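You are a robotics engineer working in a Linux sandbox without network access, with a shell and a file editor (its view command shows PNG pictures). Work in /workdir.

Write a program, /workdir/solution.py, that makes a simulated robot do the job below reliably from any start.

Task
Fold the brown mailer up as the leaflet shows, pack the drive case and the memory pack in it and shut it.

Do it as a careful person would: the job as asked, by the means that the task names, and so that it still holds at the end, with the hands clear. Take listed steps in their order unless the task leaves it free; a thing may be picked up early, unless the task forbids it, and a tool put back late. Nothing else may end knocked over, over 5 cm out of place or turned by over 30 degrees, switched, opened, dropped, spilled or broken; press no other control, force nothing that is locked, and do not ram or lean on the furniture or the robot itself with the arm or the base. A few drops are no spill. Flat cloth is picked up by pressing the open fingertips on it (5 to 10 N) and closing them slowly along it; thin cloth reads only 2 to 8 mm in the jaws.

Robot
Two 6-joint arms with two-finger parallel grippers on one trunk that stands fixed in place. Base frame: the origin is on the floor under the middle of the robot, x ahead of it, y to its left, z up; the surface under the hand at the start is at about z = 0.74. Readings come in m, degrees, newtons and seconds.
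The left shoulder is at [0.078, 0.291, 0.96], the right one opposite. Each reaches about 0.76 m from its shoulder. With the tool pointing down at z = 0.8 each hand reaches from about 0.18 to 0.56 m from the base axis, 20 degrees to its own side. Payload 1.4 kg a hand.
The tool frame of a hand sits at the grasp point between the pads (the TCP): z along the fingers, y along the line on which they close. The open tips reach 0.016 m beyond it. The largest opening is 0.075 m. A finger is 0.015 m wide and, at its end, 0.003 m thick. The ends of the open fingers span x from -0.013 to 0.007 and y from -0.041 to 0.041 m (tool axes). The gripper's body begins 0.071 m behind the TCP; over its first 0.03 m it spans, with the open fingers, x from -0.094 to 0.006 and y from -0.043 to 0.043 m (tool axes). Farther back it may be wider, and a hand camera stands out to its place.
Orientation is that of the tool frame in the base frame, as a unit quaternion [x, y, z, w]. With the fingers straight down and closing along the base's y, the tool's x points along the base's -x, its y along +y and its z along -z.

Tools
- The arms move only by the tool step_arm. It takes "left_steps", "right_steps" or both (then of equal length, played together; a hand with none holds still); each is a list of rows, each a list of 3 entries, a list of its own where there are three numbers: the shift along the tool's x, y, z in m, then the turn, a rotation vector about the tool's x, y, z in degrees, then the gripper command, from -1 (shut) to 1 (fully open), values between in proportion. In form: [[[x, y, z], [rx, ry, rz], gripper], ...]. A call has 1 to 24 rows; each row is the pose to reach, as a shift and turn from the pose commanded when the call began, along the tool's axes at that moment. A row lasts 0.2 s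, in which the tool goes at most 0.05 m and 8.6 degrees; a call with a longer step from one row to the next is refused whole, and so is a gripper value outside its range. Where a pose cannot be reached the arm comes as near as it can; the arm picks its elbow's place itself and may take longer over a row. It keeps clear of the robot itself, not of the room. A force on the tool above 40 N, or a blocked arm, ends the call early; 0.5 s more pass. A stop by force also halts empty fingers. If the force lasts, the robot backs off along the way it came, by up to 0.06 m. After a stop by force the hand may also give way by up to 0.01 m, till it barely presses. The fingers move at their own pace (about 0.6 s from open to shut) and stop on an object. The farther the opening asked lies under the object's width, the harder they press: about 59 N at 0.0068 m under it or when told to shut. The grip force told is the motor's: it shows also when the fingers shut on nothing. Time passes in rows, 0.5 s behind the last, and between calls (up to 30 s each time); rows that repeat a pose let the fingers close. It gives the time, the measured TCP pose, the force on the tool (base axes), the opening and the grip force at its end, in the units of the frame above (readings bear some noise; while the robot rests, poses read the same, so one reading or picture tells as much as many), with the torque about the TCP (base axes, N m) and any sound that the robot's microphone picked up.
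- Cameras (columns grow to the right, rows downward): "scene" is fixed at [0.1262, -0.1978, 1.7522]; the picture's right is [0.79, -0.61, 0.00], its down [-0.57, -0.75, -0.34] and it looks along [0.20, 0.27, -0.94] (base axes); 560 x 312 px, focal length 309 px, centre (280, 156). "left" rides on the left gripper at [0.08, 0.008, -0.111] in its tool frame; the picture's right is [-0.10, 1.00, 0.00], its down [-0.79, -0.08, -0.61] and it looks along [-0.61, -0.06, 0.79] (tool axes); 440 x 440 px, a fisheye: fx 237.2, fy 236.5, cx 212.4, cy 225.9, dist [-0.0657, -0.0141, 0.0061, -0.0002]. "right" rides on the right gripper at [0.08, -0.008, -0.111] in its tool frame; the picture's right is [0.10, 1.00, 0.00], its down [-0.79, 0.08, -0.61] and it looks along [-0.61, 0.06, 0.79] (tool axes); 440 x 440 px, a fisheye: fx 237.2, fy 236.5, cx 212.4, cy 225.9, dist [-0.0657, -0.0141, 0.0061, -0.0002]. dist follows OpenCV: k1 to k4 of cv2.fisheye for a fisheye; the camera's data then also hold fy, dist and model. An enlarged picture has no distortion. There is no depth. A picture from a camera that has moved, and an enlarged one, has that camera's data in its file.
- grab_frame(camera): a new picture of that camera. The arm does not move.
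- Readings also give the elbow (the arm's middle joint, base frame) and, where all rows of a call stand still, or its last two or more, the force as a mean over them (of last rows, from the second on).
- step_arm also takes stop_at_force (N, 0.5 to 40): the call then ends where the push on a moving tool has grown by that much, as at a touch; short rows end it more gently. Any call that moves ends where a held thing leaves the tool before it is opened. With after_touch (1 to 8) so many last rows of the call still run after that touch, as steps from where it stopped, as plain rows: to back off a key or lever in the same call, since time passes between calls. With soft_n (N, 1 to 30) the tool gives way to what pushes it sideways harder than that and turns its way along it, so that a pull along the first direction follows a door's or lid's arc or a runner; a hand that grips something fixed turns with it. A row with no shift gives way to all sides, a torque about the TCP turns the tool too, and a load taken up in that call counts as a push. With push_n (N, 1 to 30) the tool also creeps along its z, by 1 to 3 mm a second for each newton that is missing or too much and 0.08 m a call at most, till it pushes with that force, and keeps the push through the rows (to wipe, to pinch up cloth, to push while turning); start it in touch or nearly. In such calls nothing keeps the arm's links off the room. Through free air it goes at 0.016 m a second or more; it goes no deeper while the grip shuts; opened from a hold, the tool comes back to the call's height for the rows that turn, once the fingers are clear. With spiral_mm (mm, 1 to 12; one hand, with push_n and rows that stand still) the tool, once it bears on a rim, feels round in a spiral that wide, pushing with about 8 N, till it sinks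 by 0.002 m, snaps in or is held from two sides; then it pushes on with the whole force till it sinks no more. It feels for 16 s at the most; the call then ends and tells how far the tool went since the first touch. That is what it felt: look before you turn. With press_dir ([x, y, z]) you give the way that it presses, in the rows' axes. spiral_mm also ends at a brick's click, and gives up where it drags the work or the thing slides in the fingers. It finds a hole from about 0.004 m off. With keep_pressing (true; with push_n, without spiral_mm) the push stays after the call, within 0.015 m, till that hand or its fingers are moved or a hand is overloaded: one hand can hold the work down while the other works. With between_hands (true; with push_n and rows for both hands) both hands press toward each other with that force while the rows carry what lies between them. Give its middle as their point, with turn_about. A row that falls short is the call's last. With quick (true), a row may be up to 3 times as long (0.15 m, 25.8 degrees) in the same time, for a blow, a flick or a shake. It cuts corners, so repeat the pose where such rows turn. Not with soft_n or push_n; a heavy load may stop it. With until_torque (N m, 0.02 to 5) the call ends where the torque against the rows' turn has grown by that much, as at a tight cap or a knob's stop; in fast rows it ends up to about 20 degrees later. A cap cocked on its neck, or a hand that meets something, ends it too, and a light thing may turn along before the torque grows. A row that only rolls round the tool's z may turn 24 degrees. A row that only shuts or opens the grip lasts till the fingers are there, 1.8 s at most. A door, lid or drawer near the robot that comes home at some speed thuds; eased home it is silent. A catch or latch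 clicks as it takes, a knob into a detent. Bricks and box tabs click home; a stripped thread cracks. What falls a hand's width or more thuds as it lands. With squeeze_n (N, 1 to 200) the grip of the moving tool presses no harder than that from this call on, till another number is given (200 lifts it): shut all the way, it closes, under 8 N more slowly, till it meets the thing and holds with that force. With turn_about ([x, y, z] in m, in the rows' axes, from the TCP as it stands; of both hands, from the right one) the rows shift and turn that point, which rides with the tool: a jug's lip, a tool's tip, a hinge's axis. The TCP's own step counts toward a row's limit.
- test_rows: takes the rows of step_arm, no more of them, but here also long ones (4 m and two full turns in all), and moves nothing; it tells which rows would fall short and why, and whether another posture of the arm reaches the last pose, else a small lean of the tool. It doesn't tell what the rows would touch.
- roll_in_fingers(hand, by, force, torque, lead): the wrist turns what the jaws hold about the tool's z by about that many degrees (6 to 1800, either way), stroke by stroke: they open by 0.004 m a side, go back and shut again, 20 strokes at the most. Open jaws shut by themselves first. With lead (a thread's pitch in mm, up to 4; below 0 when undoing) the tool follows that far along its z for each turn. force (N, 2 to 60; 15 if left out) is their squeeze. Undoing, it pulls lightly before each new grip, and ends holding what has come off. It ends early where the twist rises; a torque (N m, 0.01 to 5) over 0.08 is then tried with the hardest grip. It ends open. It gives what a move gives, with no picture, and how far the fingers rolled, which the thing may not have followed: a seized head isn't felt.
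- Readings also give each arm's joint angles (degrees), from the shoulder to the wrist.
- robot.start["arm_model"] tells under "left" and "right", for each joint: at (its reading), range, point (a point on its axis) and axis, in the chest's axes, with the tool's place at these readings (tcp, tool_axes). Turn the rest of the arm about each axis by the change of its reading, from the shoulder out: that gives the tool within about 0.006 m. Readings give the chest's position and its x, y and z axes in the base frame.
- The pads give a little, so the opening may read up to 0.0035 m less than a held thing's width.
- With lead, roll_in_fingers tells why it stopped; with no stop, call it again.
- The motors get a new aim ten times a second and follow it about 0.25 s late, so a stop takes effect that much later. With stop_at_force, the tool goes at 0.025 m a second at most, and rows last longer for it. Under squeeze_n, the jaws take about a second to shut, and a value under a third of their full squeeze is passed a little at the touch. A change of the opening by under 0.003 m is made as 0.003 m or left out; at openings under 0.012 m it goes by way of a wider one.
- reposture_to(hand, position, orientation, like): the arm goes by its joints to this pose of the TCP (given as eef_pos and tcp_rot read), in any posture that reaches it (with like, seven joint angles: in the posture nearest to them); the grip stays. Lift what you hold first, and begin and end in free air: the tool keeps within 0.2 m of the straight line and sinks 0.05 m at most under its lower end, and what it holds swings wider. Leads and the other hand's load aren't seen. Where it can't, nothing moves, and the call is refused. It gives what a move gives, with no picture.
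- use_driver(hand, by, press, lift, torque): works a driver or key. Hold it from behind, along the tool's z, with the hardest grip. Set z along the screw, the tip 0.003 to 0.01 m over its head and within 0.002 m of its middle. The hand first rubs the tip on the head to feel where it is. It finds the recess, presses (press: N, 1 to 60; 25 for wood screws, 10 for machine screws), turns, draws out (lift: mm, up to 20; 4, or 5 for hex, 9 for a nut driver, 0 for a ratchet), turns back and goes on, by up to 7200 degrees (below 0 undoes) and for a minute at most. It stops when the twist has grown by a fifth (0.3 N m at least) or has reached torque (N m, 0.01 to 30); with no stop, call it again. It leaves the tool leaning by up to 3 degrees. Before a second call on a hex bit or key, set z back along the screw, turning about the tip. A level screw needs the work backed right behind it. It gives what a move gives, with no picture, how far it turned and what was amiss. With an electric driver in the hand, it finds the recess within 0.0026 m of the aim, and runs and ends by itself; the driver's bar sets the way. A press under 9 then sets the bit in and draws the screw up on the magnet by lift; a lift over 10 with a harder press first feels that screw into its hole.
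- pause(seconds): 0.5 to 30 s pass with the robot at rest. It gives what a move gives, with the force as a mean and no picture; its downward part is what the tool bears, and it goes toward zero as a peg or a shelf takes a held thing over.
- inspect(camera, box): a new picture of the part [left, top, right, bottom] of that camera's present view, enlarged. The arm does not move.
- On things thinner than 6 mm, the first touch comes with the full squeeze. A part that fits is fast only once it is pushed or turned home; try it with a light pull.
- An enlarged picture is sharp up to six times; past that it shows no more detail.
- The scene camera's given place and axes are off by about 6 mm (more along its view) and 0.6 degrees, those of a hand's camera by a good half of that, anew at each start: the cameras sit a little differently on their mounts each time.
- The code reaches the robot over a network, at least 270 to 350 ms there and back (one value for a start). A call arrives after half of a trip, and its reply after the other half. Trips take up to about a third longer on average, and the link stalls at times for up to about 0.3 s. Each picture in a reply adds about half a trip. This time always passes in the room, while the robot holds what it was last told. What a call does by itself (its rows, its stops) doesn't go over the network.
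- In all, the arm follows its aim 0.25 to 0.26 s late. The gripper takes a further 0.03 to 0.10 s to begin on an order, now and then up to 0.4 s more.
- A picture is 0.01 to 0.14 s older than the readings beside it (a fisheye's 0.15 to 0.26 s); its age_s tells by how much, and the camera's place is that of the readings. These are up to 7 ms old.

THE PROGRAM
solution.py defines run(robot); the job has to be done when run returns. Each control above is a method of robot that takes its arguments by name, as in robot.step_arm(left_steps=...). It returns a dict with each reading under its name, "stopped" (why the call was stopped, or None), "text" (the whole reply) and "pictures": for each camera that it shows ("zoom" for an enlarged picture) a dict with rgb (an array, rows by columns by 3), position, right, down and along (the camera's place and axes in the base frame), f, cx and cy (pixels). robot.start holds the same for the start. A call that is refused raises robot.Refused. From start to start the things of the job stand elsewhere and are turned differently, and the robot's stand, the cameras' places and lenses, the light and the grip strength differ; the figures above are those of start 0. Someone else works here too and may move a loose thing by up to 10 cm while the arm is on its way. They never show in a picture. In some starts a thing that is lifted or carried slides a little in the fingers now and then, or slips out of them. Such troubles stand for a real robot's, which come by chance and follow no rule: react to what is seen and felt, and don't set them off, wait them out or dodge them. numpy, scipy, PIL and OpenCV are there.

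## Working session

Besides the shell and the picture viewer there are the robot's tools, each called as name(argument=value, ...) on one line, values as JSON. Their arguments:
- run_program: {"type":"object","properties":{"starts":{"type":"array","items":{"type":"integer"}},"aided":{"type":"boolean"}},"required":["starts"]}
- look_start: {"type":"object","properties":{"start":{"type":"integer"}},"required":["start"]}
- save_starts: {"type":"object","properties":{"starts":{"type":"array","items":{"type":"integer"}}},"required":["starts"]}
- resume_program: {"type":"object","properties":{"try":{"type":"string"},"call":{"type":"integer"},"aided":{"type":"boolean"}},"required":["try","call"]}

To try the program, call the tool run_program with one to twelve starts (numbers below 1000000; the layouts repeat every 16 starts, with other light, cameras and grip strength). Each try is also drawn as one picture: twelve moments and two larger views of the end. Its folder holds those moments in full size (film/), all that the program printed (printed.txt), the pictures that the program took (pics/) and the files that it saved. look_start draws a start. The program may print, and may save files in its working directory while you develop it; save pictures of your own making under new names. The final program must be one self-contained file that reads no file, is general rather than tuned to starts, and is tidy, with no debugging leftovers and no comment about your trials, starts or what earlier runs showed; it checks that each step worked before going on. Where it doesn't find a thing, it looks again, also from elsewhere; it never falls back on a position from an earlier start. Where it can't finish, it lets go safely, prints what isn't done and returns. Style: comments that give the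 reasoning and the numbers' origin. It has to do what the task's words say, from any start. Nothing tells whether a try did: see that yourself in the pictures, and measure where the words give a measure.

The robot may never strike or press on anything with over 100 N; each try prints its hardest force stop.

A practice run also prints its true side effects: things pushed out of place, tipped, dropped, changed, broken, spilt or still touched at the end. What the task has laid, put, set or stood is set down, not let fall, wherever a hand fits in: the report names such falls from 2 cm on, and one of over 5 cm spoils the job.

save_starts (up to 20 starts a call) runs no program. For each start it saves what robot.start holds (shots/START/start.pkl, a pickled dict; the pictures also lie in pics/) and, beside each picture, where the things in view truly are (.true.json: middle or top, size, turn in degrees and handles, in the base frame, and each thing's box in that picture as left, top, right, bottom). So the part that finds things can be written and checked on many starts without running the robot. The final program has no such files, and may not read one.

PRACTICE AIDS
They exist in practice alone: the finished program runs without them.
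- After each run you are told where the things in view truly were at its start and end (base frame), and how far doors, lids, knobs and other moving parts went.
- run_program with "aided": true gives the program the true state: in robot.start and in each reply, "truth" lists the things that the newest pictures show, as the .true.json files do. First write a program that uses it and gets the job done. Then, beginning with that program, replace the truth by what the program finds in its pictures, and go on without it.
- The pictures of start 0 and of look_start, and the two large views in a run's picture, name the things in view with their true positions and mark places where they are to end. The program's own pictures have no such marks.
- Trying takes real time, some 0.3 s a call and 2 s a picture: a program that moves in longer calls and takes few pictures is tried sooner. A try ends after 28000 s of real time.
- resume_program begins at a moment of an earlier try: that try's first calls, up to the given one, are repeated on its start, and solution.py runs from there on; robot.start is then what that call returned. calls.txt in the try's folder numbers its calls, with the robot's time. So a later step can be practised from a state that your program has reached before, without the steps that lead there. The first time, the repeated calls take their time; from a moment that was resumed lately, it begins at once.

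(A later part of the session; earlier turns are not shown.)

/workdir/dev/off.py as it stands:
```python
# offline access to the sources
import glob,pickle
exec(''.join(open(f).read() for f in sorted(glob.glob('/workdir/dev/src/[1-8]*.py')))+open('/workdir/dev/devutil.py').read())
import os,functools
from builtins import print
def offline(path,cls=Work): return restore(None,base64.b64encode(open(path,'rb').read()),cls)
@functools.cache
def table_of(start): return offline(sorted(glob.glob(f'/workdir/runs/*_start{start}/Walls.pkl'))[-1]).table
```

```bash
cd /workdir && for s in 108 114 103 105 110; do echo "=== $s"; awk '/--- press_ridges/{f=1} f{print} /--- pack_memory/{if(f){n=1}} n{c++; if(c>4) exit}' runs/086_start$s/out.txt | cut -c1-220; done
```

```text
=== 108
--- press_ridges t=554 call 279
L24 Job.review+2 [424.1   4.9   0.7] err [-0.1  0.3  0.2] outerL:90(+1) outerR:97(+8) q 0.8 | 
   ridge [  2.3 112.8   7.8] [-2.  0.  9.] 
   ridge [ 18.3 -88.3  58.3] [ 2. -0. 22.] topR=95 innerR=86
   dwelt [  2.4 116.8   3.9] [-1. -0.  6.] 
L25 Job.press_ridges+16 [463.  -32.8  12.9] err [-0.1  0.4 -0.2] lid:1 q 0.87 | 
--- pack_memory t=597 call 302
over memory pack [ 484.1 -358.9    8.9] 0.73 [-2.4 -1.9 -1.4]
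   memory pack 43.0 [ -51.  -324.6    2.9] [1. 0. 1.] 
L26 Job.put+14 [462.  -32.5  13. ] err [-1.2  0.4 -0.1]  q 0.9 | back=90
   over [ -0.1 -29.2  26.4] [ 0.  0. -1.] 
=== 114
--- press_ridges t=642 call 309
L29 Job.review+2 [418.5   2.7   0.3] err [-1.  -0.3 -0.2] outerL:93(+4) outerR:97(+7) q 0.79 | 
   ridge [ -2.9 111.5   6.7] [-0. -0.  8.] 
Trouble in pressing the sides home: something is in the right hand's way.
  TROUBLE at ['press_ridges', 'hold_ridge', 'settle'] call 321
L30 Job.review+2 [437.4   1.5  -0.3] err [-0.4  0.1  0.1] outerL:89(-1) outerR:89(-1) q 0.87 | 
   ridge [ -0.2 109.    7.1] [ 1. -0. 10.] 
   ridge [   6.2 -109.8    8.5] [ 1. -2. 10.] 
   dwelt [ -0.7 113.8   3.2] [ 1. -1.  6.] 
L31 Job.press_ridges+16 [508.9  37.5 -20.9] err [ 0.4  0.2 -0.4] lid:3 q 0.88 | 
--- pack_memory t=717 call 348
over memory pack [ 509.1 -368.2   10.3] 0.74 [-1.9 -0.4  0.8]
   memory pack 42.9 [ 146.5 -378.4    2.7] [-2. -0.  0.] back=90
L32 Job.put+14 [509.7  37.3 -20.8] err [ 1.2 -0.  -0.3]  q 0.89 | 
   over [  2.9 -29.   29.4] [1. 1. 1.] 
=== 103
--- press_ridges t=562 call 281
L25 Job.review+2 [420.4   4.6   0.3] err [-1.   0.   0.1] outerL:90(+1) outerR:90(-0) q 0.8 | innerL=99
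   ridge [  3.3 110.6   7.5] [-0. -0.  9.] 
   ridge [  -0.4 -113.8    7.1] [-0.  2.  8.] back=89
   dwelt [  3.2 115.4   4. ] [0. 0. 8.] 
L26 Job.press_ridges+16 [500.8   9.8   5. ] err [52.9  1.4  0.4] lid:9 q 0.34 | 
--- pack_memory t=604 call 304
over memory pack [ 329.1 -321.3    9. ] 0.75 [-0.2  0.1 -0.4]
   memory pack 43.0 [-200.  -313.9    2.6] [-3.  1.  6.] 
NOT RECOGNISED 0.25
Trouble in packing the memory pack: the mailer was not recognised.
=== 105
--- press_ridges t=578 call 286
L25 Job.review+2 [422.6   3.5   0.5] err [-0.2  0.1  0. ] outerL:91(+2) outerR:88(-1) q 0.79 | 
   ridge [  4.2 111.8   8.7] [1. 1. 9.] 
   ridge [ 29.1 -87.6  73.5] [-1. -1. 22.] wingR=-12
   dwelt [  4.  116.3   5.2] [0. 0. 8.] 
L26 Job.press_ridges+16 [412.4  -2.8  10.8] err [ 0.  -1.   0.1] lid:-2 q 0.91 | topR=82 innerR=97 wingR=-1
--- pack_memory t=622 call 309
over memory pack [ 317.4 -462.8   69.6] 0.78 [ 0.9  0.  -0.2]
   memory pack 43.1 [-181.2 -436.5    3.4] [-0. -1.  2.] back=89 lid=-2
L27 Job.put+14 [412.3  -2.1  10.8] err [-0.2 -0.2  0.1]  q 0.87 | 
   over [  3.4 -27.9  28.7] [1. 0. 0.] 
=== 110
--- press_ridges t=568 call 284
L27 Job.review+2 [422.    8.2   0.7] err [-1.2 -0.1 -0.3] outerL:95(+5) outerR:98(+8) q 0.81 | innerL=99
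   ridge [  9.  111.6   8.7] [1. 1. 9.] 
Trouble in pressing the sides home: something is in the right hand's way.
  TROUBLE at ['press_ridges', 'hold_ridge', 'settle'] call 295
L28 Job.review+2 [525.3  12.   -5. ] err [42.7 -1.   0.1] outerL:76(-14) outerR:78(-12) q 0.36 | 
Trouble in pressing the sides home: a side has come open.
  TROUBLE at ['press_ridges'] call 304
L29 Job.review+2 [525.2  12.1  -4.9] err [42.6 -0.8  0.2] outerL:76(-14) outerR:78(-12) q 0.35 | 
Trouble in pressing the sides home: a side has come open.
  TROUBLE at ['press_ridges'] call 313
L30 Job.review+2 [525.3  12.2  -4.9] err [42.6 -0.7  0.2] outerL:76(-13) outerR:78(-12) q 0.3 | 
Trouble in pressing the sides home: a side has come open.
  TROUBLE at ['press_ridges'] call 322
Not done: pressing the sides home, packing the memory pack, packing the drive case, folding the flap, folding the left wing, folding the right wing, shutting the lid.
```

```bash
cd /workdir && cat dev/tr.py; awk '/--- stand_back/{f=1} f{print}' runs/086_start111/out.txt | cut -c1-200 | head -90
```

```text
# tr.py rundir state.pkl function [L|R|LR] : tips and forces in the box frame for the calls made inside a function
exec(open('/workdir/dev/off.py').read())
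import sys,json
R,st,fn=sys.argv[1:4]; which=(sys.argv[4:] or ['LR'])[0]
w=offline(f'{R}/{st}.pkl'); F=inv(w.box.frame)
for blk in open(R+'/log.txt').read().split('\n#'):
    head,*lines=blk.split('\n')
    if f"'{fn}'" not in head or 'step_arm' not in head: continue
    r={}
    for l in lines:
        k,_,v=l.partition(': ')
        try: r[k]=json.loads(v)
        except Exception: pass
    o=[head.split()[0]]
    for a in w.rig.arms:
        if a.name[0].upper() in which:
            a.read(r); T=F@a.loaded_pose(); o+=[apply(T,TIP*Z),(F[:3,:3]@a.force).round(),round(a.opening)]
    print(*o)
--- stand_back t=286 call 145
L14 Job.review+2 [364.7   1.9 -27. ] err [-0.4 -1.7  0. ] back:26 q 0.88 | 
   138 [  2.1 -47.5  54.5] [1. 1. 4.] back=138 lid=6 beL=-4 beR=-4
   force 10.5 11.2 [ -3.  -50.6  46.7] [3. 2. 6.] back=144 beL=-18 beR=-18
   dwelt [ -4.5 -52.2  44.7] [3. 2. 5.] beL=-23 beR=-23
L15 Job.stand_back+9 [364.1   2.2 -26.8] err [-1.  -0.8  0.2] front:87(-0) back:87(+1) beL:-10(+0) beR:-10(+0) q 0.88 | back=86 lid=1 beL=-10 beR=-10
--- fold_earsL t=337 call 168
L16 Job.secure+16 [363.2   3.9 -26.9] err [-1.1  0.9  0.1] front:88(-2) back:86(+1) q 0.87 | front=90
L17 Job.review+2 [418.4  -2.1  -0.2] err [-0.7  0.1 -0. ] back:85(+1) beL:-10 feL:-10 q 0.82 | back=84
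   dwelt [27.8 61.2 14.5] [0. 1. 0.] back=59 beL=132
L18 Job.fold_ears+7 [418.5  -1.6   0.4] err [0.2 0.2 0.3] beL:79(+2) back:65(+1) q 0.87 | back=65 beL=77
   dwelt [-26.3  62.7  29.6] [ 2. -0. -1.] feL=144
L19 Job.fold_ears+7 [418.3  -1.9   0.5] err [ 0.1 -0.1  0.4] feL:97(+13) back:65(+1) q 0.83 | feL=84
--- close_sideL t=394 call 193
L20 Job.review+2 [420.1  -4.8  -1.9] err [-0.9  0.9  0.1] back:66(+0) innerL:7(-4) q 0.82 | 
L21 Job.close_side+17 [420.   -5.8  -1.2] err [-0.2  0.8  0.4] outerL:92(+2) q 0.81 | feL=90 beL=90 outerL=90 innerL=16
   up [-30.9  88.3  83.3] [-0.  1. -0.] 
   0 [-32.   78.4  81.9] [0. 3. 3.] topL=16 innerL=29
   3 [-31.6  73.5  76.8] [2. 2. 4.] beL=92 topL=31 innerL=34
   6 [-31.3  70.1  71. ] [1. 1. 4.] beL=94 topL=49
   9 [-32.   69.5  63.6] [-1.  1.  5.] beL=99 topL=65 innerL=37
   12 [-31.3  71.9  58. ] [-3.  3.  9.] beL=95 topL=55 innerL=73
   15 [-29.3  72.9  46.1] [-2.  4.  7.] beL=90 topL=45 innerL=103
   deep [-23.3  93.7  34.8] [-3.  2. 11.] 
   shut 20.400000000000002 [-22.1  82.5  34.8] [-1. -1.  8.] topL=41 innerL=116
   deep [-21.4  93.2  29.2] [-2.  2.  8.] topL=38 innerL=110
   shut 22.4 [-20.1  81.8  29.3] [-2. -1.  6.] topL=41 innerL=116
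   deep [-20.2  93.   29.4] [-2.  1. 10.] topL=38 innerL=110
   shut 22.8 [-20.   81.7  28.6] [-1. -1.  3.] topL=41 innerL=116
Trouble in closing the left side: the side wall did not close round the ears.
  TROUBLE at ['close_side'] call 217
L22 Job.review+2 [417.8  -8.7  -1.2] err [-1.6 -0.9 -0. ] front:88 outerL:47(-4) q 0.85 | feL=84 beL=77 outerL=51 topL=33 innerL=67
L23 Job.secure+16 [415.1  -8.2  -1.4] err [-1.9 -0.6 -0. ] front:90(+0) back:68(+0) q 0.84 | back=68 feL=86
L24 Job.review+2 [419.   -2.5  -0.3] err [-1.2 -0.5  0. ] back:68(+0) beL:79 feL:106(+19) q 0.82 | 
L25 Job.review+2 [422.5  -3.6  -2. ] err [-0.3  0.6  0.3] back:68(+0) innerL:45(-22) q 0.81 | 
L26 Job.close_side+17 [421.   -4.8  -1.9] err [-1.1 -0.6  0.2] outerL:89(-1) q 0.89 | feL=90 beL=92 outerL=90
   up [-28.4  77.   75.6] [-0.  2.  1.] 
   0 [-30.6  73.8  59.2] [-1.  1.  2.] beL=88 outerL=85 topL=38 innerL=84
   3 [-30.5  74.   51.3] [-2.  1.  4.] outerL=89 innerL=103
stopped: stopped in row 3 (left hand): the held thing left the tool; the commanded pose is now the measured one
   6 [-29.6  75.5  49.8] [-0.  5. 10.] topL=36 innerL=112
   9 [-30.   72.5  42.3] [-2.  5.  3.] beL=90
   deep [-23.2  94.7  34.7] [-2.  1. 10.] topL=38 innerL=106
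   shut 23.099999999999998 [-22.8  83.   34.5] [-2.  0.  9.] innerL=116
   deep [-23.1  94.9  33.1] [-3.  2. 12.] innerL=109
   shut 23.8 [-21.2  82.4  33.2] [-1. -0. 10.] innerL=116
   deep [-22.7  95.7  32.5] [-4.  3. 11.] innerL=108
   shut 24.0 [-21.4  83.   32.4] [-2.  0.  6.] innerL=116
Trouble in closing the left side: the side wall did not close round the ears.
  TROUBLE at ['close_side'] call 259
L27 Job.review+2 [420.1  -5.1  -1.6] err [-1.3 -1.  -0. ] front:88 outerL:49(-3) q 0.87 | feL=84 beL=77 outerL=52 topL=33 innerL=68
L28 Job.secure+16 [418.4  -3.7  -1.8] err [-1.4 -0.1  0.1] front:90(+0) back:69(-0) q 0.82 | back=70
L29 Job.review+2 [419.    0.1   0.2] err [-0.9 -0.4  0.1] back:70(+0) beL:80 feL:116 q 0.81 | 
L30 Job.review+2 [421.2  -2.   -1.9] err [-1.9  0.8  0.1] back:69(-0) innerL:47(-22) q 0.85 | 
L31 Job.close_side+17 [421.5  -2.2  -1.3] err [-0.8  0.4  0.3] outerL:90(-1) q 0.89 | feL=90 beL=92 outerL=90
   up [-30.3  77.2  74.4] [-0.  1.  0.] beL=90
   0 [-31.4  73.6  58.7] [1. 1. 2.] outerL=86 topL=36 innerL=88
   3 [-31.4  74.4  51.3] [-2.  3.  7.] outerL=89 topL=40 innerL=102
   6 [-31.1  74.8  49.8] [-2.  3.  8.] innerL=108
   deep [-23.6  94.5  33.8] [-4.  1. 11.] innerL=106
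   shut 19.400000000000002 [-22.7  84.1  33.7] [-2. -0.  7.] innerL=119
   deep [-22.8  94.4  31.7] [-3.  3. 12.] topL=37 innerL=110
   shut 19.7 [-21.   83.9  31.2] [0. 0. 6.] topL=39 innerL=120
   deep [-21.4  94.1  31.2] [-2.  2. 11.] topL=37 innerL=110
   shut 17.3 [-21.2  85.2  30.2] [-1.  0.  6.] topL=42 innerL=121
Trouble in closing the left side: the side wall did not close round the ears.
  TROUBLE at ['close_side'] call 299
L32 Job.review+2 [418.6  -3.4  -0.3] err [-1.5 -1.6 -0.1] front:88 outerL:48(-4) q 0.76 | feL=84 beL=77 outerL=52 topL=33 innerL=71
L33 Job.secure+16 [411.5  -2.3  -0.3] err [-1.5 -0.9 -0.1] front:91(+0) back:72(-0) q 0.83 | back=72
L34 Job.review+2 [415.4   1.4   0.6] err [-1.5 -0.8 -0. ] back:72(-0) beL:83 feL:125 q 0.83 | 
L35 Job.review+2 [415.1   2.2   0.6] err [-1.1  0.2 -0.1] back:87(+1) innerL:50(-21) q 0.82 | back=86
L36 Job.close_side+17 [415.7  -0.    0.7] err [-0.6 -2.2 -0. ] outerL:89(-1) q 0.72 | back=84 feL=90 beL=90 outerL=90
   up [-29.4  76.5  72.9] [-0.  2.  2.] 
   0 [-32.3  76.5  54.2] [0. 0. 0.] outerL=84 topL=39 innerL=94
   3 [-33.   76.9  44. ] [-2.  2.  2.] outerL=88 topL=47 innerL=105
   6 [-30.7  78.4  39.1] [-0.  1. -0.] outerL=90 topL=50 innerL=114
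   deep [-23.6  96.3  14.9] [0. 1. 0.] innerL=107
   shut 8.5 [-21.8  89.1  13.5] [ 2. -2. -1.] topL=58 innerL=122
   1 [-23.   91.3  15.4] [-1.  0. 19.] topL=60 innerL=120
   2 [-23.2  91.   15.6] [-2. -0. 20.] 
   4 [-23.4  90.1  15.4] [-2.  1. 19.] topL=62 innerL=117
   6 [-24.9  92.   14.7] [-2.  1. 18.] 
   9 [-25.1  92.6  14.5] [-2.  3. 19.] topL=65 innerL=115
   deep [-24.6  96.8  14.4] [-1.  1. -0.] topL=52 innerL=104
   shut 8.3 [-21.3  89.1  14.6] [ 2. -1. -1.] topL=57 innerL=122
   1 [-22.5  91.2  16.4] [-1.  0. 19.] topL=60 innerL=119
   2 [-22.   90.8  16.3] [-0. -1. 17.] 
   4 [-22.7  90.4  16.3] [-1. -1. 19.] 
   6 [-23.7  91.4  16.4] [-1.  2. 20.] topL=63 innerL=117
   9 [-23.6  92.2  16. ] [-1.  1. 19.] 
```

```bash
cd /workdir && ls runs/085_start100 | head -80; grep -n "def hold_ridge" -A14 dev/src_083/*.py; grep -h "ridge" runs/085_start*/out.txt | head -30
```

```text
calls.txt
close_sideL.pkl
close_sideR.pkl
crease.pkl
film
film.png
fold_earsL.pkl
fold_earsR.pkl
fold_flap.pkl
fold_wingL.pkl
fold_wingR.pkl
item01.pkl
item02.pkl
item03.pkl
item04.pkl
item05.pkl
item06.pkl
let_stand.pkl
log.txt
look01.pkl
look02.pkl
look03.pkl
look04.pkl
look05.pkl
look06.pkl
look07.pkl
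look08.pkl
look09.pkl
look10.pkl
look11.pkl
look12.pkl
look13.pkl
look14.pkl
look15.pkl
look16.pkl
look17.pkl
look18.pkl
look19.pkl
look20.pkl
look21.pkl
look22.pkl
look23.pkl
look24.pkl
look25.pkl
look26.pkl
look27.pkl
look28.pkl
look29.pkl
look30.pkl
look31.pkl
look32.pkl
look33.pkl
look34.pkl
look35.pkl
look36.pkl
make_room.pkl
out.txt
pack_drive.pkl
pack_memory.pkl
pics
printed.txt
shut.pkl
solution.py
stand_back.pkl
stand_front.pkl
survey.pkl
dev/src_083/78_lid.py:115:    def hold_ridge(self, side, force):
dev/src_083/78_lid.py-116-        """Press on a side wall's outer edge, which finds its way between the slightly open tips."""
dev/src_083/78_lid.py-117-        rig, arm = self.rig, self.arm[side]
dev/src_083/78_lid.py-118-        T = self.box.hand(side, (20, 95, 58.5), 0, 45, -90, (0, 4, TIP))
dev/src_083/78_lid.py-119-        before = T @ pose(-30 * Z)
dev/src_083/78_lid.py-120-        rig.move({arm: self.reach(side, before, grip_for(8)) + stroke(before, T @ pose(-10 * Z), 7)})
dev/src_083/78_lid.py-121-        rig.settle(arm)
dev/src_083/78_lid.py-122-        rig.move({arm: stroke(arm.goal, T, 4) + [(T, self.way(side, (0, -1, -f))) for f in steps(0, force, 3)]})
dev/src_083/78_lid.py-123-
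dev/src_083/78_lid.py-124-    def lean_lid(self):
dev/src_083/78_lid.py-125-        """Draw the lid forward by the flap, so that it stays leaning, and let go."""
dev/src_083/78_lid.py-126-        left = self.rig.left
dev/src_083/78_lid.py-127-
dev/src_083/78_lid.py-128-        def lean(a, force):
dev/src_083/78_lid.py-129-            P = self.box.panel_poses({"lid": a})["lid"]
```

```bash
cd /workdir && for d in runs/085_start* runs/086_start*; do echo "== $d"; awk '/--- fold_ears/{f=1} /--- close_side/{f=0} f&&/dwelt/{print} f&&/review/{print}' $d/out.txt | cut -c1-150; done
```

```text
== runs/085_start100
L13 Job.review+2 [415.3  -0.9  -0.1] err [-1.   0.7 -0.3] back:84(+0) beL:-9 feL:-9 q 0.86 | back=83
   dwelt [28.5 58.  18.1] [ 0. -0.  1.] back=79 beL=138
   dwelt [-24.1  63.   28.3] [ 2.  1. -0.] feL=144
L19 Job.review+2 [418.8  -2.9  -0.1] err [-0.4 -0.7  0.3] back:89(+1) beR:-9 feR:-10(+0) q 0.85 | 
   dwelt [ 26.5 -61.9  14. ] [-1. -1.  1.] beR=140
   dwelt [-25.7 -65.7  24.7] [ 2. -1. -0.] feR=143
== runs/085_start101
L13 Job.review+2 [415.8   1.9  -0.2] err [-1.2  1.   0.1] back:83(+0) beL:-12 feL:-11 q 0.87 | back=83
   dwelt [30.1 58.  21.8] [0. 0. 1.] back=77 beL=140
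   dwelt [-23.6  62.3  26.5] [ 1.  0. -1.] feL=143
L19 Job.review+2 [418.7   0.1  -0.2] err [-0.5 -0.4  0.3] back:88(+1) beR:-11 feR:-11(+0) q 0.87 | 
   dwelt [ 28.3 -58.5  17.5] [-0. -1.  0.] beR=145
   dwelt [-22.6 -61.4  28.6] [ 3. -1. -0.] feR=146
== runs/085_start102
L13 Job.review+2 [418.    2.5   0.3] err [ 0.3  0.7 -0.1] back:86(+1) beL:-10 feL:-10 q 0.84 | back=85
   dwelt [27.5 58.8 18.4] [-0.  0.  0.] back=78 beL=140
   dwelt [-23.9  63.7  28.3] [ 2.  0. -0.] feL=142
L19 Job.review+2 [418.6  -1.4  -0.4] err [-1.  -0.6  0. ] back:89(+1) beR:-10 feR:-10(+0) q 0.89 | 
   dwelt [ 28.1 -60.2  17.3] [-0. -1.  1.] beR=142
   dwelt [-24.6 -64.9  25.5] [ 1. -1. -1.] feR=143
== runs/085_start104
L14 Job.review+2 [418.6   0.9   0. ] err [-0.4  0.8  0.3] back:85(+1) beL:-10 feL:-9 q 0.83 | 
   dwelt [29.6 58.  21.2] [0. 0. 1.] back=77 beL=140
   dwelt [-23.6  61.9  29.5] [ 2.  1. -1.] feL=143
L20 Job.review+2 [419.4  -1.6  -0.3] err [-0.5  0.2 -0. ] back:88(+1) beR:-11 feR:-9(+1) q 0.86 | 
   dwelt [ 28.1 -59.6  17.2] [-0. -1.  1.] beR=144
   dwelt [-24.7 -65.8  25.4] [ 3. -1.  1.] feR=142
== runs/085_start106
L14 Job.review+2 [419.    0.3   0.1] err [-0.6  0.4  0.1] back:82(+0) beL:-11 feL:-11 q 0.89 | back=82
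   dwelt [30.  57.5 22.4] [-0.  1.  2.] back=77 beL=142
   dwelt [-23.3  61.5  29. ] [ 3.  0. -1.] feL=145
L20 Job.review+2 [421.5  -2.   -0.1] err [ 1.1 -0.9  0.1] back:89(+1) beR:-10 feR:-12(-0) q 0.88 | 
   dwelt [ 24.6 -59.4  14.2] [-0. -1.  2.] beR=138
   dwelt [-25.  -63.5  25. ] [ 2. -1. -1.] feR=143
== runs/085_start107
L14 Job.review+2 [418.6   1.2   0.4] err [ 0.1  0.3 -0.1] back:85(+1) beL:-9 feL:-12 q 0.83 | back=84
   dwelt [29.7 57.8 21.1] [-0.  0.  0.] back=77 beL=140
   dwelt [-23.7  62.7  28.7] [ 2.  0. -1.] feL=142
L20 Job.review+2 [418.7  -0.9  -0.2] err [-0.5 -0.7  0.2] back:88(+1) beR:-10 feR:-12(+1) q 0.88 | 
   dwelt [ 27.9 -58.3  17.8] [-0. -1.  1.] beR=144
   dwelt [-23.5 -61.6  28.1] [ 2. -1. -1.] back=88 feR=144
== runs/085_start108
L13 Job.review+2 [415.5   0.1  -0. ] err [-1.8  0.7 -0.3] back:84(+1) beL:-10 feL:-12 q 0.84 | back=84
   dwelt [30.1 57.8 20. ] [-1.  1.  1.] back=78 beL=143
   dwelt [-23.3  63.2  28.9] [ 2. -0. -1.] feL=142
L19 Job.review+2 [422.3  -2.3   0.2] err [0.8 0.1 0.2] back:89(+1) beR:-9 feR:-14(-1) q 0.79 | 
   dwelt [ 24.9 -59.9  11.6] [ 1. -2.  0.] beR=139
   dwelt [-26.1 -64.9  24.8] [ 2. -0. -1.] feR=143
== runs/085_start109
L14 Job.review+2 [419.1  -2.1  -0.1] err [-0.2  0.4  0.1] back:85(+1) beL:-9 feL:-11 q 0.84 | back=84
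   dwelt [28.  58.4 19.6] [-1.  1.  2.] back=78 beL=139
   dwelt [-23.   61.5  30. ] [1. 0. 0.] feL=142
L20 Job.review+2 [419.2  -0.2   0.3] err [0.1 0.7 0.6] back:88(+1) beR:-10 feR:-12(-1) q 0.83 | 
   dwelt [ 26.2 -60.4  16.3] [-1. -1.  1.] beR=145
   dwelt [-23.6 -64.7  25.6] [ 2. -1. -0.] feR=142
== runs/085_start111
== runs/085_start114
L17 Job.review+2 [418.4  -1.4  -0.1] err [ 1.2  1.2 -0.5] back:86(+1) beL:-10 feL:-10 q 0.86 | 
   dwelt [27.7 58.7 18. ] [-0.  1.  1.] back=79 beL=138
   dwelt [-22.7  62.1  28.7] [2. 1. 0.] feL=142
L23 Job.review+2 [421.4   0.3  -0.2] err [ 1.3 -1.3 -0.1] back:89(+1) beR:-9 feR:-11(-0) q 0.83 | 
   dwelt [ 27.8 -57.2  19.3] [-0. -1.  1.] beR=144
   dwelt [-24.1 -62.1  27.5] [ 1. -0. -1.] feR=144
== runs/086_start103
L14 Job.review+2 [416.4  -0.3  -0.1] err [-0.  -0.3 -0.3] back:85(+1) beL:-11 feL:-9 q 0.75 | back=85
   dwelt [29.3 57.  20.9] [-0.  1.  0.] back=78 beL=143
   dwelt [-24.9  62.3  32. ] [ 2. -1. -0.] feL=144
L20 Job.review+2 [416.9  -3.   -0.1] err [-0.5 -0.5  0.4] back:88(+1) beR:-10 feR:-11(+0) q 0.87 | 
   dwelt [ 26.9 -61.5  13.9] [-1. -0.  0.] beR=140
   dwelt [-24.9 -66.4  23.6] [ 2. -0. -1.] feR=140
== runs/086_start105
L14 Job.review+2 [419.2   2.2   0.2] err [0.3 1.2 0.1] back:83(+0) beL:-9 feL:-10 q 0.88 | back=82
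   dwelt [29.7 57.2 22.5] [-0. -0. -0.] back=76 beL=142
   dwelt [-23.7  62.3  28. ] [ 2.  0. -1.] feL=143
L20 Job.review+2 [420.3  -3.8  -0. ] err [ 0.8 -0.9  0.3] back:89(+1) beR:-9 feR:-10(-0) q 0.87 | 
   dwelt [ 25.7 -60.2  14.9] [-1. -1.  1.] beR=138
   dwelt [-25.4 -64.3  24.9] [ 1. -0. -1.] feR=140
== runs/086_start108
L13 Job.review+2 [415.    1.4   0.4] err [ 0.3  1.5 -0.3] back:85(+1) beL:-10 feL:-10 q 0.83 | back=84
   dwelt [28.6 57.2 19.4] [-1.  2.  1.] back=77 beL=145
   dwelt [-24.1  61.9  27.2] [ 1.  0. -1.] feL=145
L19 Job.review+2 [420.2   0.9   0.1] err [-0.4 -1.1  0.2] back:89(+1) beR:-10 feR:-11(+0) q 0.86 | 
   dwelt [ 24.8 -61.6  12.4] [-1. -0.  0.] beR=136
   dwelt [-25.6 -65.7  22.9] [ 2. -1. -1.] feR=144
== runs/086_start110
L16 Job.review+2 [419.4  -1.    0.3] err [0.5 0.6 0.3] back:85(+1) beL:-10 feL:-10 q 0.84 | back=84
   dwelt [29.9 56.  22.9] [-0.  1.  1.] back=76 beL=145
   dwelt [-25.2  62.9  29.8] [2. 1. 0.] feL=143
L22 Job.review+2 [420.9  -0.1   0.3] err [-0.1 -0.3  0.2] back:89(+1) beR:-11 feR:-11(+0) q 0.83 | 
   dwelt [ 27.4 -62.   14.4] [ 0. -1.  0.] beR=141
   dwelt [-25.1 -66.2  22.9] [ 1. -0. -0.] feR=143
== runs/086_start111
L17 Job.review+2 [418.4  -2.1  -0.2] err [-0.7  0.1 -0. ] back:85(+1) beL:-10 feL:-10 q 0.82 | back=84
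   dwelt [27.8 61.2 14.5] [0. 1. 0.] back=59 beL=132
   dwelt [-26.3  62.7  29.6] [ 2. -0. -1.] feL=144
== runs/086_start114
L18 Job.review+2 [416.4  -1.    0.1] err [ 0.9  0.8 -0.4] back:85(+1) beL:-10 feL:-9 q 0.86 | 
   dwelt [29.4 58.5 19.4] [0. 0. 1.] back=78 beL=140
   dwelt [-23.7  62.5  28.1] [1. 0. 0.] feL=143
L24 Job.review+2 [417.6  -1.1  -0.2] err [ 0.3 -0.7  0.1] back:89(+1) beR:-9 feR:-10(+0) q 0.85 | 
   dwelt [ 26.8 -58.7  17.7] [-0. -1.  1.] beR=142
   dwelt [-25.2 -64.4  26. ] [ 2. -1. -1.] feR=142
```

```bash
cd /workdir && export OMP_NUM_THREADS=1; python3 dev/tr.py runs/086_start111 close_sideL fold_ear L | head -14; echo; python3 dev/tr.py runs/086_start114 close_sideL fold_ear L | head -12; sed -n 168,192p runs/086_start111/calls.txt | cut -c1-150; grep -n "hold_ridge" -A9 runs/085_start100/solution.py | head -30; ls runs/086_start111/pics | head -100 | tr '\n' ' '
```

```text
180 [ 82.2 119.3  13.4] [1. 0. 0.] 0
181 [27.  59.4 13.5] [ 0.  0. -0.] 0
183 [ 23.8 168.   71.5] [ 0. -0. -1.] 0
187 [-80.8 122.2  26.1] [-0.  1.  1.] 0
188 [-26.9  61.8  29.7] [ 2.  1. -0.] 0
190 [-19.9 170.3  85.6] [-1. -1. -1.] 0

217 [ 79.4 120.8  12.7] [1. 0. 1.] 0
218 [27.4 56.9 17.7] [-0.  1.  0.] 0
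220 [ 21.2 169.4  70.5] [ 1. -0. -2.] 0
224 [-81.9 120.2  27.4] [-0.  1.  2.] 0
225 [-25.6  59.7  28.1] [ 2.  0. -0.] 0
227 [-22.9 169.1  80.8] [ 1. -0. -2.] 0
268 [-22.2  88.4  14.2] [-2. -2. 12.] 8
269 [-21.   88.8  14.3] [ 0. -1. 12.] 8
271 [-21.4  88.8  14.5] [-0. -0. 14.] 8
275 [-22.7  89.4  13.9] [-3. -1. 11.] 8
276 [-22.3  89.4  14.2] [-1. -0. 13.] 8
278 [-21.8  89.8  14.3] [ 0.  0. 12.] 8
168 337.9 s grab_frame
169 340.6 s step_arm
170 346.4 s step_arm
171 350.2 s step_arm
172 350.4 s inspect
173 350.9 s grab_frame
174 351.3 s grab_frame
175 354.4 s step_arm
176 355.6 s step_arm
177 355.9 s inspect
178 356.3 s grab_frame
179 356.8 s grab_frame
180 360.6 s step_arm
181 365.6 s step_arm
182 371.4 s pause
183 374.4 s step_arm
184 374.7 s inspect
185 375.1 s grab_frame
186 375.5 s grab_frame
187 380.5 s step_arm
188 385.2 s step_arm
189 390.9 s pause
190 393.7 s step_arm
191 394.0 s inspect
192 394.4 s grab_frame
2216:    def hold_ridge(self, side, force):
2217-        """Press on a side wall's outer edge, which finds its way between the slightly open tips."""
2218-        rig, arm = self.rig, self.arm[side]
2219-        T = self.box.hand(side, (20, 95, 58.5), 0, 45, -90, (0, 4, TIP))
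2220-        before = T @ pose(-30 * Z)
2221-        rig.move({arm: self.reach(side, before, grip_for(8)) + stroke(before, T @ pose(-10 * Z), 7)})
2222-        rig.settle(arm)
2223-        rig.move({arm: stroke(arm.goal, T, 4) + [(T, self.way(side, (0, -1, -f))) for f in steps(0, force, 3)]})
2224-
2225-    def lean_lid(self):
--
2283:        self.hold_ridge(-1, 18)
2284-        if box.fold["lid"] < 14:
2285-            self.lean_lid()
2286-            box.fold["lid"] = 20
2287-        box.fold["flap"] = 54
2288-        self.review("lid")
2289-        require(box.fold["lid"] > 14, "the lid did not stay leaning")
2290-        self.tuck_flap()
2291-        self.look({"lid": 66, "flap": 115})
2292-        require(box.fold["lid"] > 58 and box.fold["flap"] > 95, "the flap did not go in")
000_left.json 000_left.png 000_right.json 000_right.png 000_scene.json 000_scene.png 002_scene.json 002_scene.png 004_left.json 004_left.png 007_left.json 007_left.png 009_left.json 009_left.png 012_left.json 012_left.png 014_left.json 014_left.png 017_left.json 017_left.png 019_left.json 019_left.png 023_right.json 023_right.png 026_right.json 026_right.png 028_right.json 028_right.png 031_right.json 031_right.png 034_right.json 034_right.png 036_right.json 036_right.png 039_right.json 039_right.png 043_left.json 043_left.png 044_zoom.json 044_zoom.png 045_scene.json 045_scene.png 049_right.json 049_right.png 050_zoom.json 050_zoom.png 051_scene.json 051_scene.png 053_scene.json 053_scene.png 054_scene.json 054_scene.png 061_zoom.json 061_zoom.png 062_left.json 062_left.png 063_right.json 063_right.png 070_zoom.json 070_zoom.png 071_left.json 071_left.png 072_right.json 072_right.png 077_zoom.json 077_zoom.png 078_left.json 078_left.png 079_right.json 079_right.png 085_zoom.json 085_zoom.png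 086_left.json 086_left.png 087_right.json 087_right.png 092_zoom.json 092_zoom.png 093_left.json 093_left.png 094_right.json 094_right.png 098_zoom.json 098_zoom.png 099_left.json 099_left.png 100_right.json 100_right.png 105_zoom.json 105_zoom.png 106_left.json 106_left.png 107_right.json 107_right.png 118_zoom.json 118_zoom.png 119_left.json 119_left.png 120_right.json 120_right.png 
```

```bash
cd /workdir; cat dev/src/40_mailer.py | sed -n 1,140p
```

```text
# ------------------------------------------------------------------ the mailer

# The mailer's frame lies under the middle of its floor: x toward the lid, y to the left, z up.
# Sizes were measured on rectified pictures of the flat blank.
THICK = 2.8


def mirrored(half):
    return half + [(x, -y) for x, y in reversed(half)]


def make_panels():
    """name: (parent, a point of the crease, the crease's axis, outline in the flat blank)."""
    ear = [(57.3, 90), (57.3, 135.8), (61.2, 139.8), (97, 139.8), (111.2, 114.8), (112.7, 90)]
    panels = {
        "floor": (None, None, -Y, mirrored([(-54, 93), (54, 93)])),
        "front": ("floor", (-54, 0), Y, mirrored(
            [(-104, 1), (-105.5, 5.5), (-109.5, 9.5), (-115, 11), (-115, 90.2), (-54, 90.2)])),
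        "back": ("floor", (54, 0), -Y, mirrored([(54, 90.2), (115.2, 90.2)])),
        "lid": ("back", (115.2, 0), -Y, mirrored([(115.2, 82.3), (219.5, 82.3)])),
        "flap": ("lid", (219.5, 0), -Y, mirrored(
            [(219.5, 77.3), (252, 77.3), (260, 75.7), (267.6, 70.5), (272, 63.3), (273.7, 55.5)])),
    }
    for s in (1, -1):
        for name, parent, y, outline in (
                ("front ear", "front", 90, [(-x, y) for x, y in reversed(ear)]),
                ("back ear", "back", 90, ear),
                ("outer", "floor", 93, [(-55.4, 93), (-55.4, 154.4), (55.4, 154.4), (55.4, 93)]),
                ("top", ("outer", s), 154.2, [(-51.3, 154.2), (-51, 161), (51, 161), (51.3, 154.2)]),
                ("inner", ("top", s), 161, [(-51, 161), (-48.2, 219.8), (48.2, 219.8), (51, 161)]),
                ("wing", "lid", 82, [(118, 82), (119, 90.5), (123, 99.6), (128.4, 107.4),
                                     (136.9, 116.1), (148.6, 125.4), (162, 133.7), (194.3, 133.7),
                                     (212.7, 82)])):
            panels[name, s] = (parent, (0, s * y), s * X, [(x, s * y) for x, y in outline[::s]])
    return panels


PANELS = make_panels()


class Mailer:
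    """Where the mailer lies and how far each crease is folded (degrees; 90 in the shut box)."""

    def __init__(self, place):
        self.place = np.array(place, float)         # x, y, and the turn about z in degrees
        self.fold = dict.fromkeys(PANELS, 0.0)
        self.pivot = -54.0      # the floor's own "fold" is its tilt about the line x = pivot

    @property
    def frame(self):
        return on_table(*self.place)

    def hand(self, side, at, heading, lean=0.0, toward=0.0, point=(0, 0, TIP), roll=0.0):
        """As hand(), in the mailer's frame and with the tool's `point` at `at`.

        The figures are those for the left side; on the right (side -1) all is mirrored.
        """
        T = pose(np.multiply(at, (1, side, 1)), rot(-Y, roll)) @ hand(0 * Z, side * heading, lean, side * toward)
        return self.frame @ T @ pose(TIP * Z - np.multiply(point, (1, side, 1)))

    def panel_poses(self, changes=None, frame=None):
        """For each panel, the pose that takes points of the flat blank to where they are now."""
        fold = {**self.fold, **(changes or {})}
        poses, base = {}, self.frame if frame is None else frame
        for name, (parent, at, axis, _) in PANELS.items():
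            R = spin(axis * fold[name] * DEG)
            at = np.array([*at, THICK / 2]) if parent else self.pivot * X
            poses[name] = poses.get(parent, base) @ pose(at - R @ at, R)
        return poses

    def points(self):
        """Points all over the card as it stands."""
        return np.concatenate([apply(T, SHEETS[name]) for name, T in self.panel_poses().items()])


def sheet_points(outline, step=7.0):
    corners = np.float32(outline)
    filling = [p for p in grid(*zip(corners.min(0), corners.max(0)), step=step)
               if cv2.pointPolygonTest(corners, tuple(map(float, p)), False) > 0]
    P = np.array([*filling, *along_edges([outline + outline[:1]], step)[0]])
    return np.c_[P, np.full(len(P), THICK / 2)]


SHEETS = {name: sheet_points(panel[3]) for name, panel in PANELS.items()}


def rim_samples(step=4.0):
    """Points on the flat blank's rim, the way the rim runs there, and its outward normal."""
    solids = [np.float32(p[3]) for p in PANELS.values()]
    points, ways = along_edges([p[3] + p[3][:1] for p in PANELS.values()], step)
    out = np.c_[-ways[:, 1], ways[:, 0]]
    free = [all(cv2.pointPolygonTest(s, tuple(p + n * d), False) < 0 for s in solids for d in (1, 4))
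            for p, n in zip(points, out)]
    return tuple(np.c_[a[free], np.zeros(sum(free))] for a in (points, ways, out))


RIM = rim_samples()
POSE_STEPS = np.r_[[1e-2] * 3, [1e-4] * 3]


def rim_targets(view, camera, reach):
    """Rim points of the flat blank, seen from `camera` in its frame, and the edges found."""
    P, way, out = RIM
    turned_away = ((camera[:3, 3] - P) * out).sum(1) < 0    # then the upper corner is the outline
    P = P + np.outer(turned_away * THICK, Z)
    uv, n = view.across(P, way, out, camera)
    shift, found = card_edges(view, uv, n, reach)
    return P[found], n[found], ((uv * n).sum(1) + shift)[found]


def camera_from_blank(view, camera, reaches=(24, 16, 10, 6, 4, 3, 3)):
    """The camera's pose in the flat blank's frame, its information matrix, and the fit's count."""
    info, count = np.zeros((6, 6)), 0
    for reach in reaches:
        P, n, target = rim_targets(view, camera, reach)
        if len(P) < 30:
            return camera, info, 0
        x, info, r = solve_robust(
            lambda x: (view.project(P, camera @ twist(x)) * n).sum(1) - target, np.zeros(6),
            POSE_STEPS, (np.zeros(6), np.r_[[8] * 3, [4 * DEG] * 3]), max(0.5, reach / 6), 3)
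        camera, count = camera @ twist(x), int((np.abs(r) < 0.7).sum())
    return camera, info, count


def finger_outline():
    """Points on the outline of the open fingers, as the hand's own camera sees it (tool frame)."""
    lines = (((6.1, 2.45, 13), (6.1, 6.35, -9), 6, Y), ((6.1, 8.65, -16), (6.1, 20.8, -45), 6, Y),
             ((-13.1, 0, 9), (-35.9, 0, -25), 10, -Y), ((6.1, 0.8, 15.5), (6.1, 1.2, 15.5), 3, Z))
    rows = [(p * (1, s, 1), unit(np.subtract(b, a)) * (1, s, 1), out * (1, s, 1))
            for s in (1, -1) for a, b, n, out in lines for p in np.linspace(a, b, n) + 38.1 * Y]
    return tuple(np.array(column) for column in zip(*rows))


def seat_from_fingers(arm, views):
    """The camera's seat error from pictures of the wide open fingers, with its information."""
    P, way, out = finger_outline()
    x, prior = np.zeros(6), (np.zeros(6), Arm.SPREAD[Arm.SEAT])
    for reach in (12, 6, 3, 2, 2):
        uv, n = views[0].across(P, way, out, arm.mount @ twist(x))
        shifts = np.ma.array([np.ma.array(shift, mask=~found) for shift, found in
```

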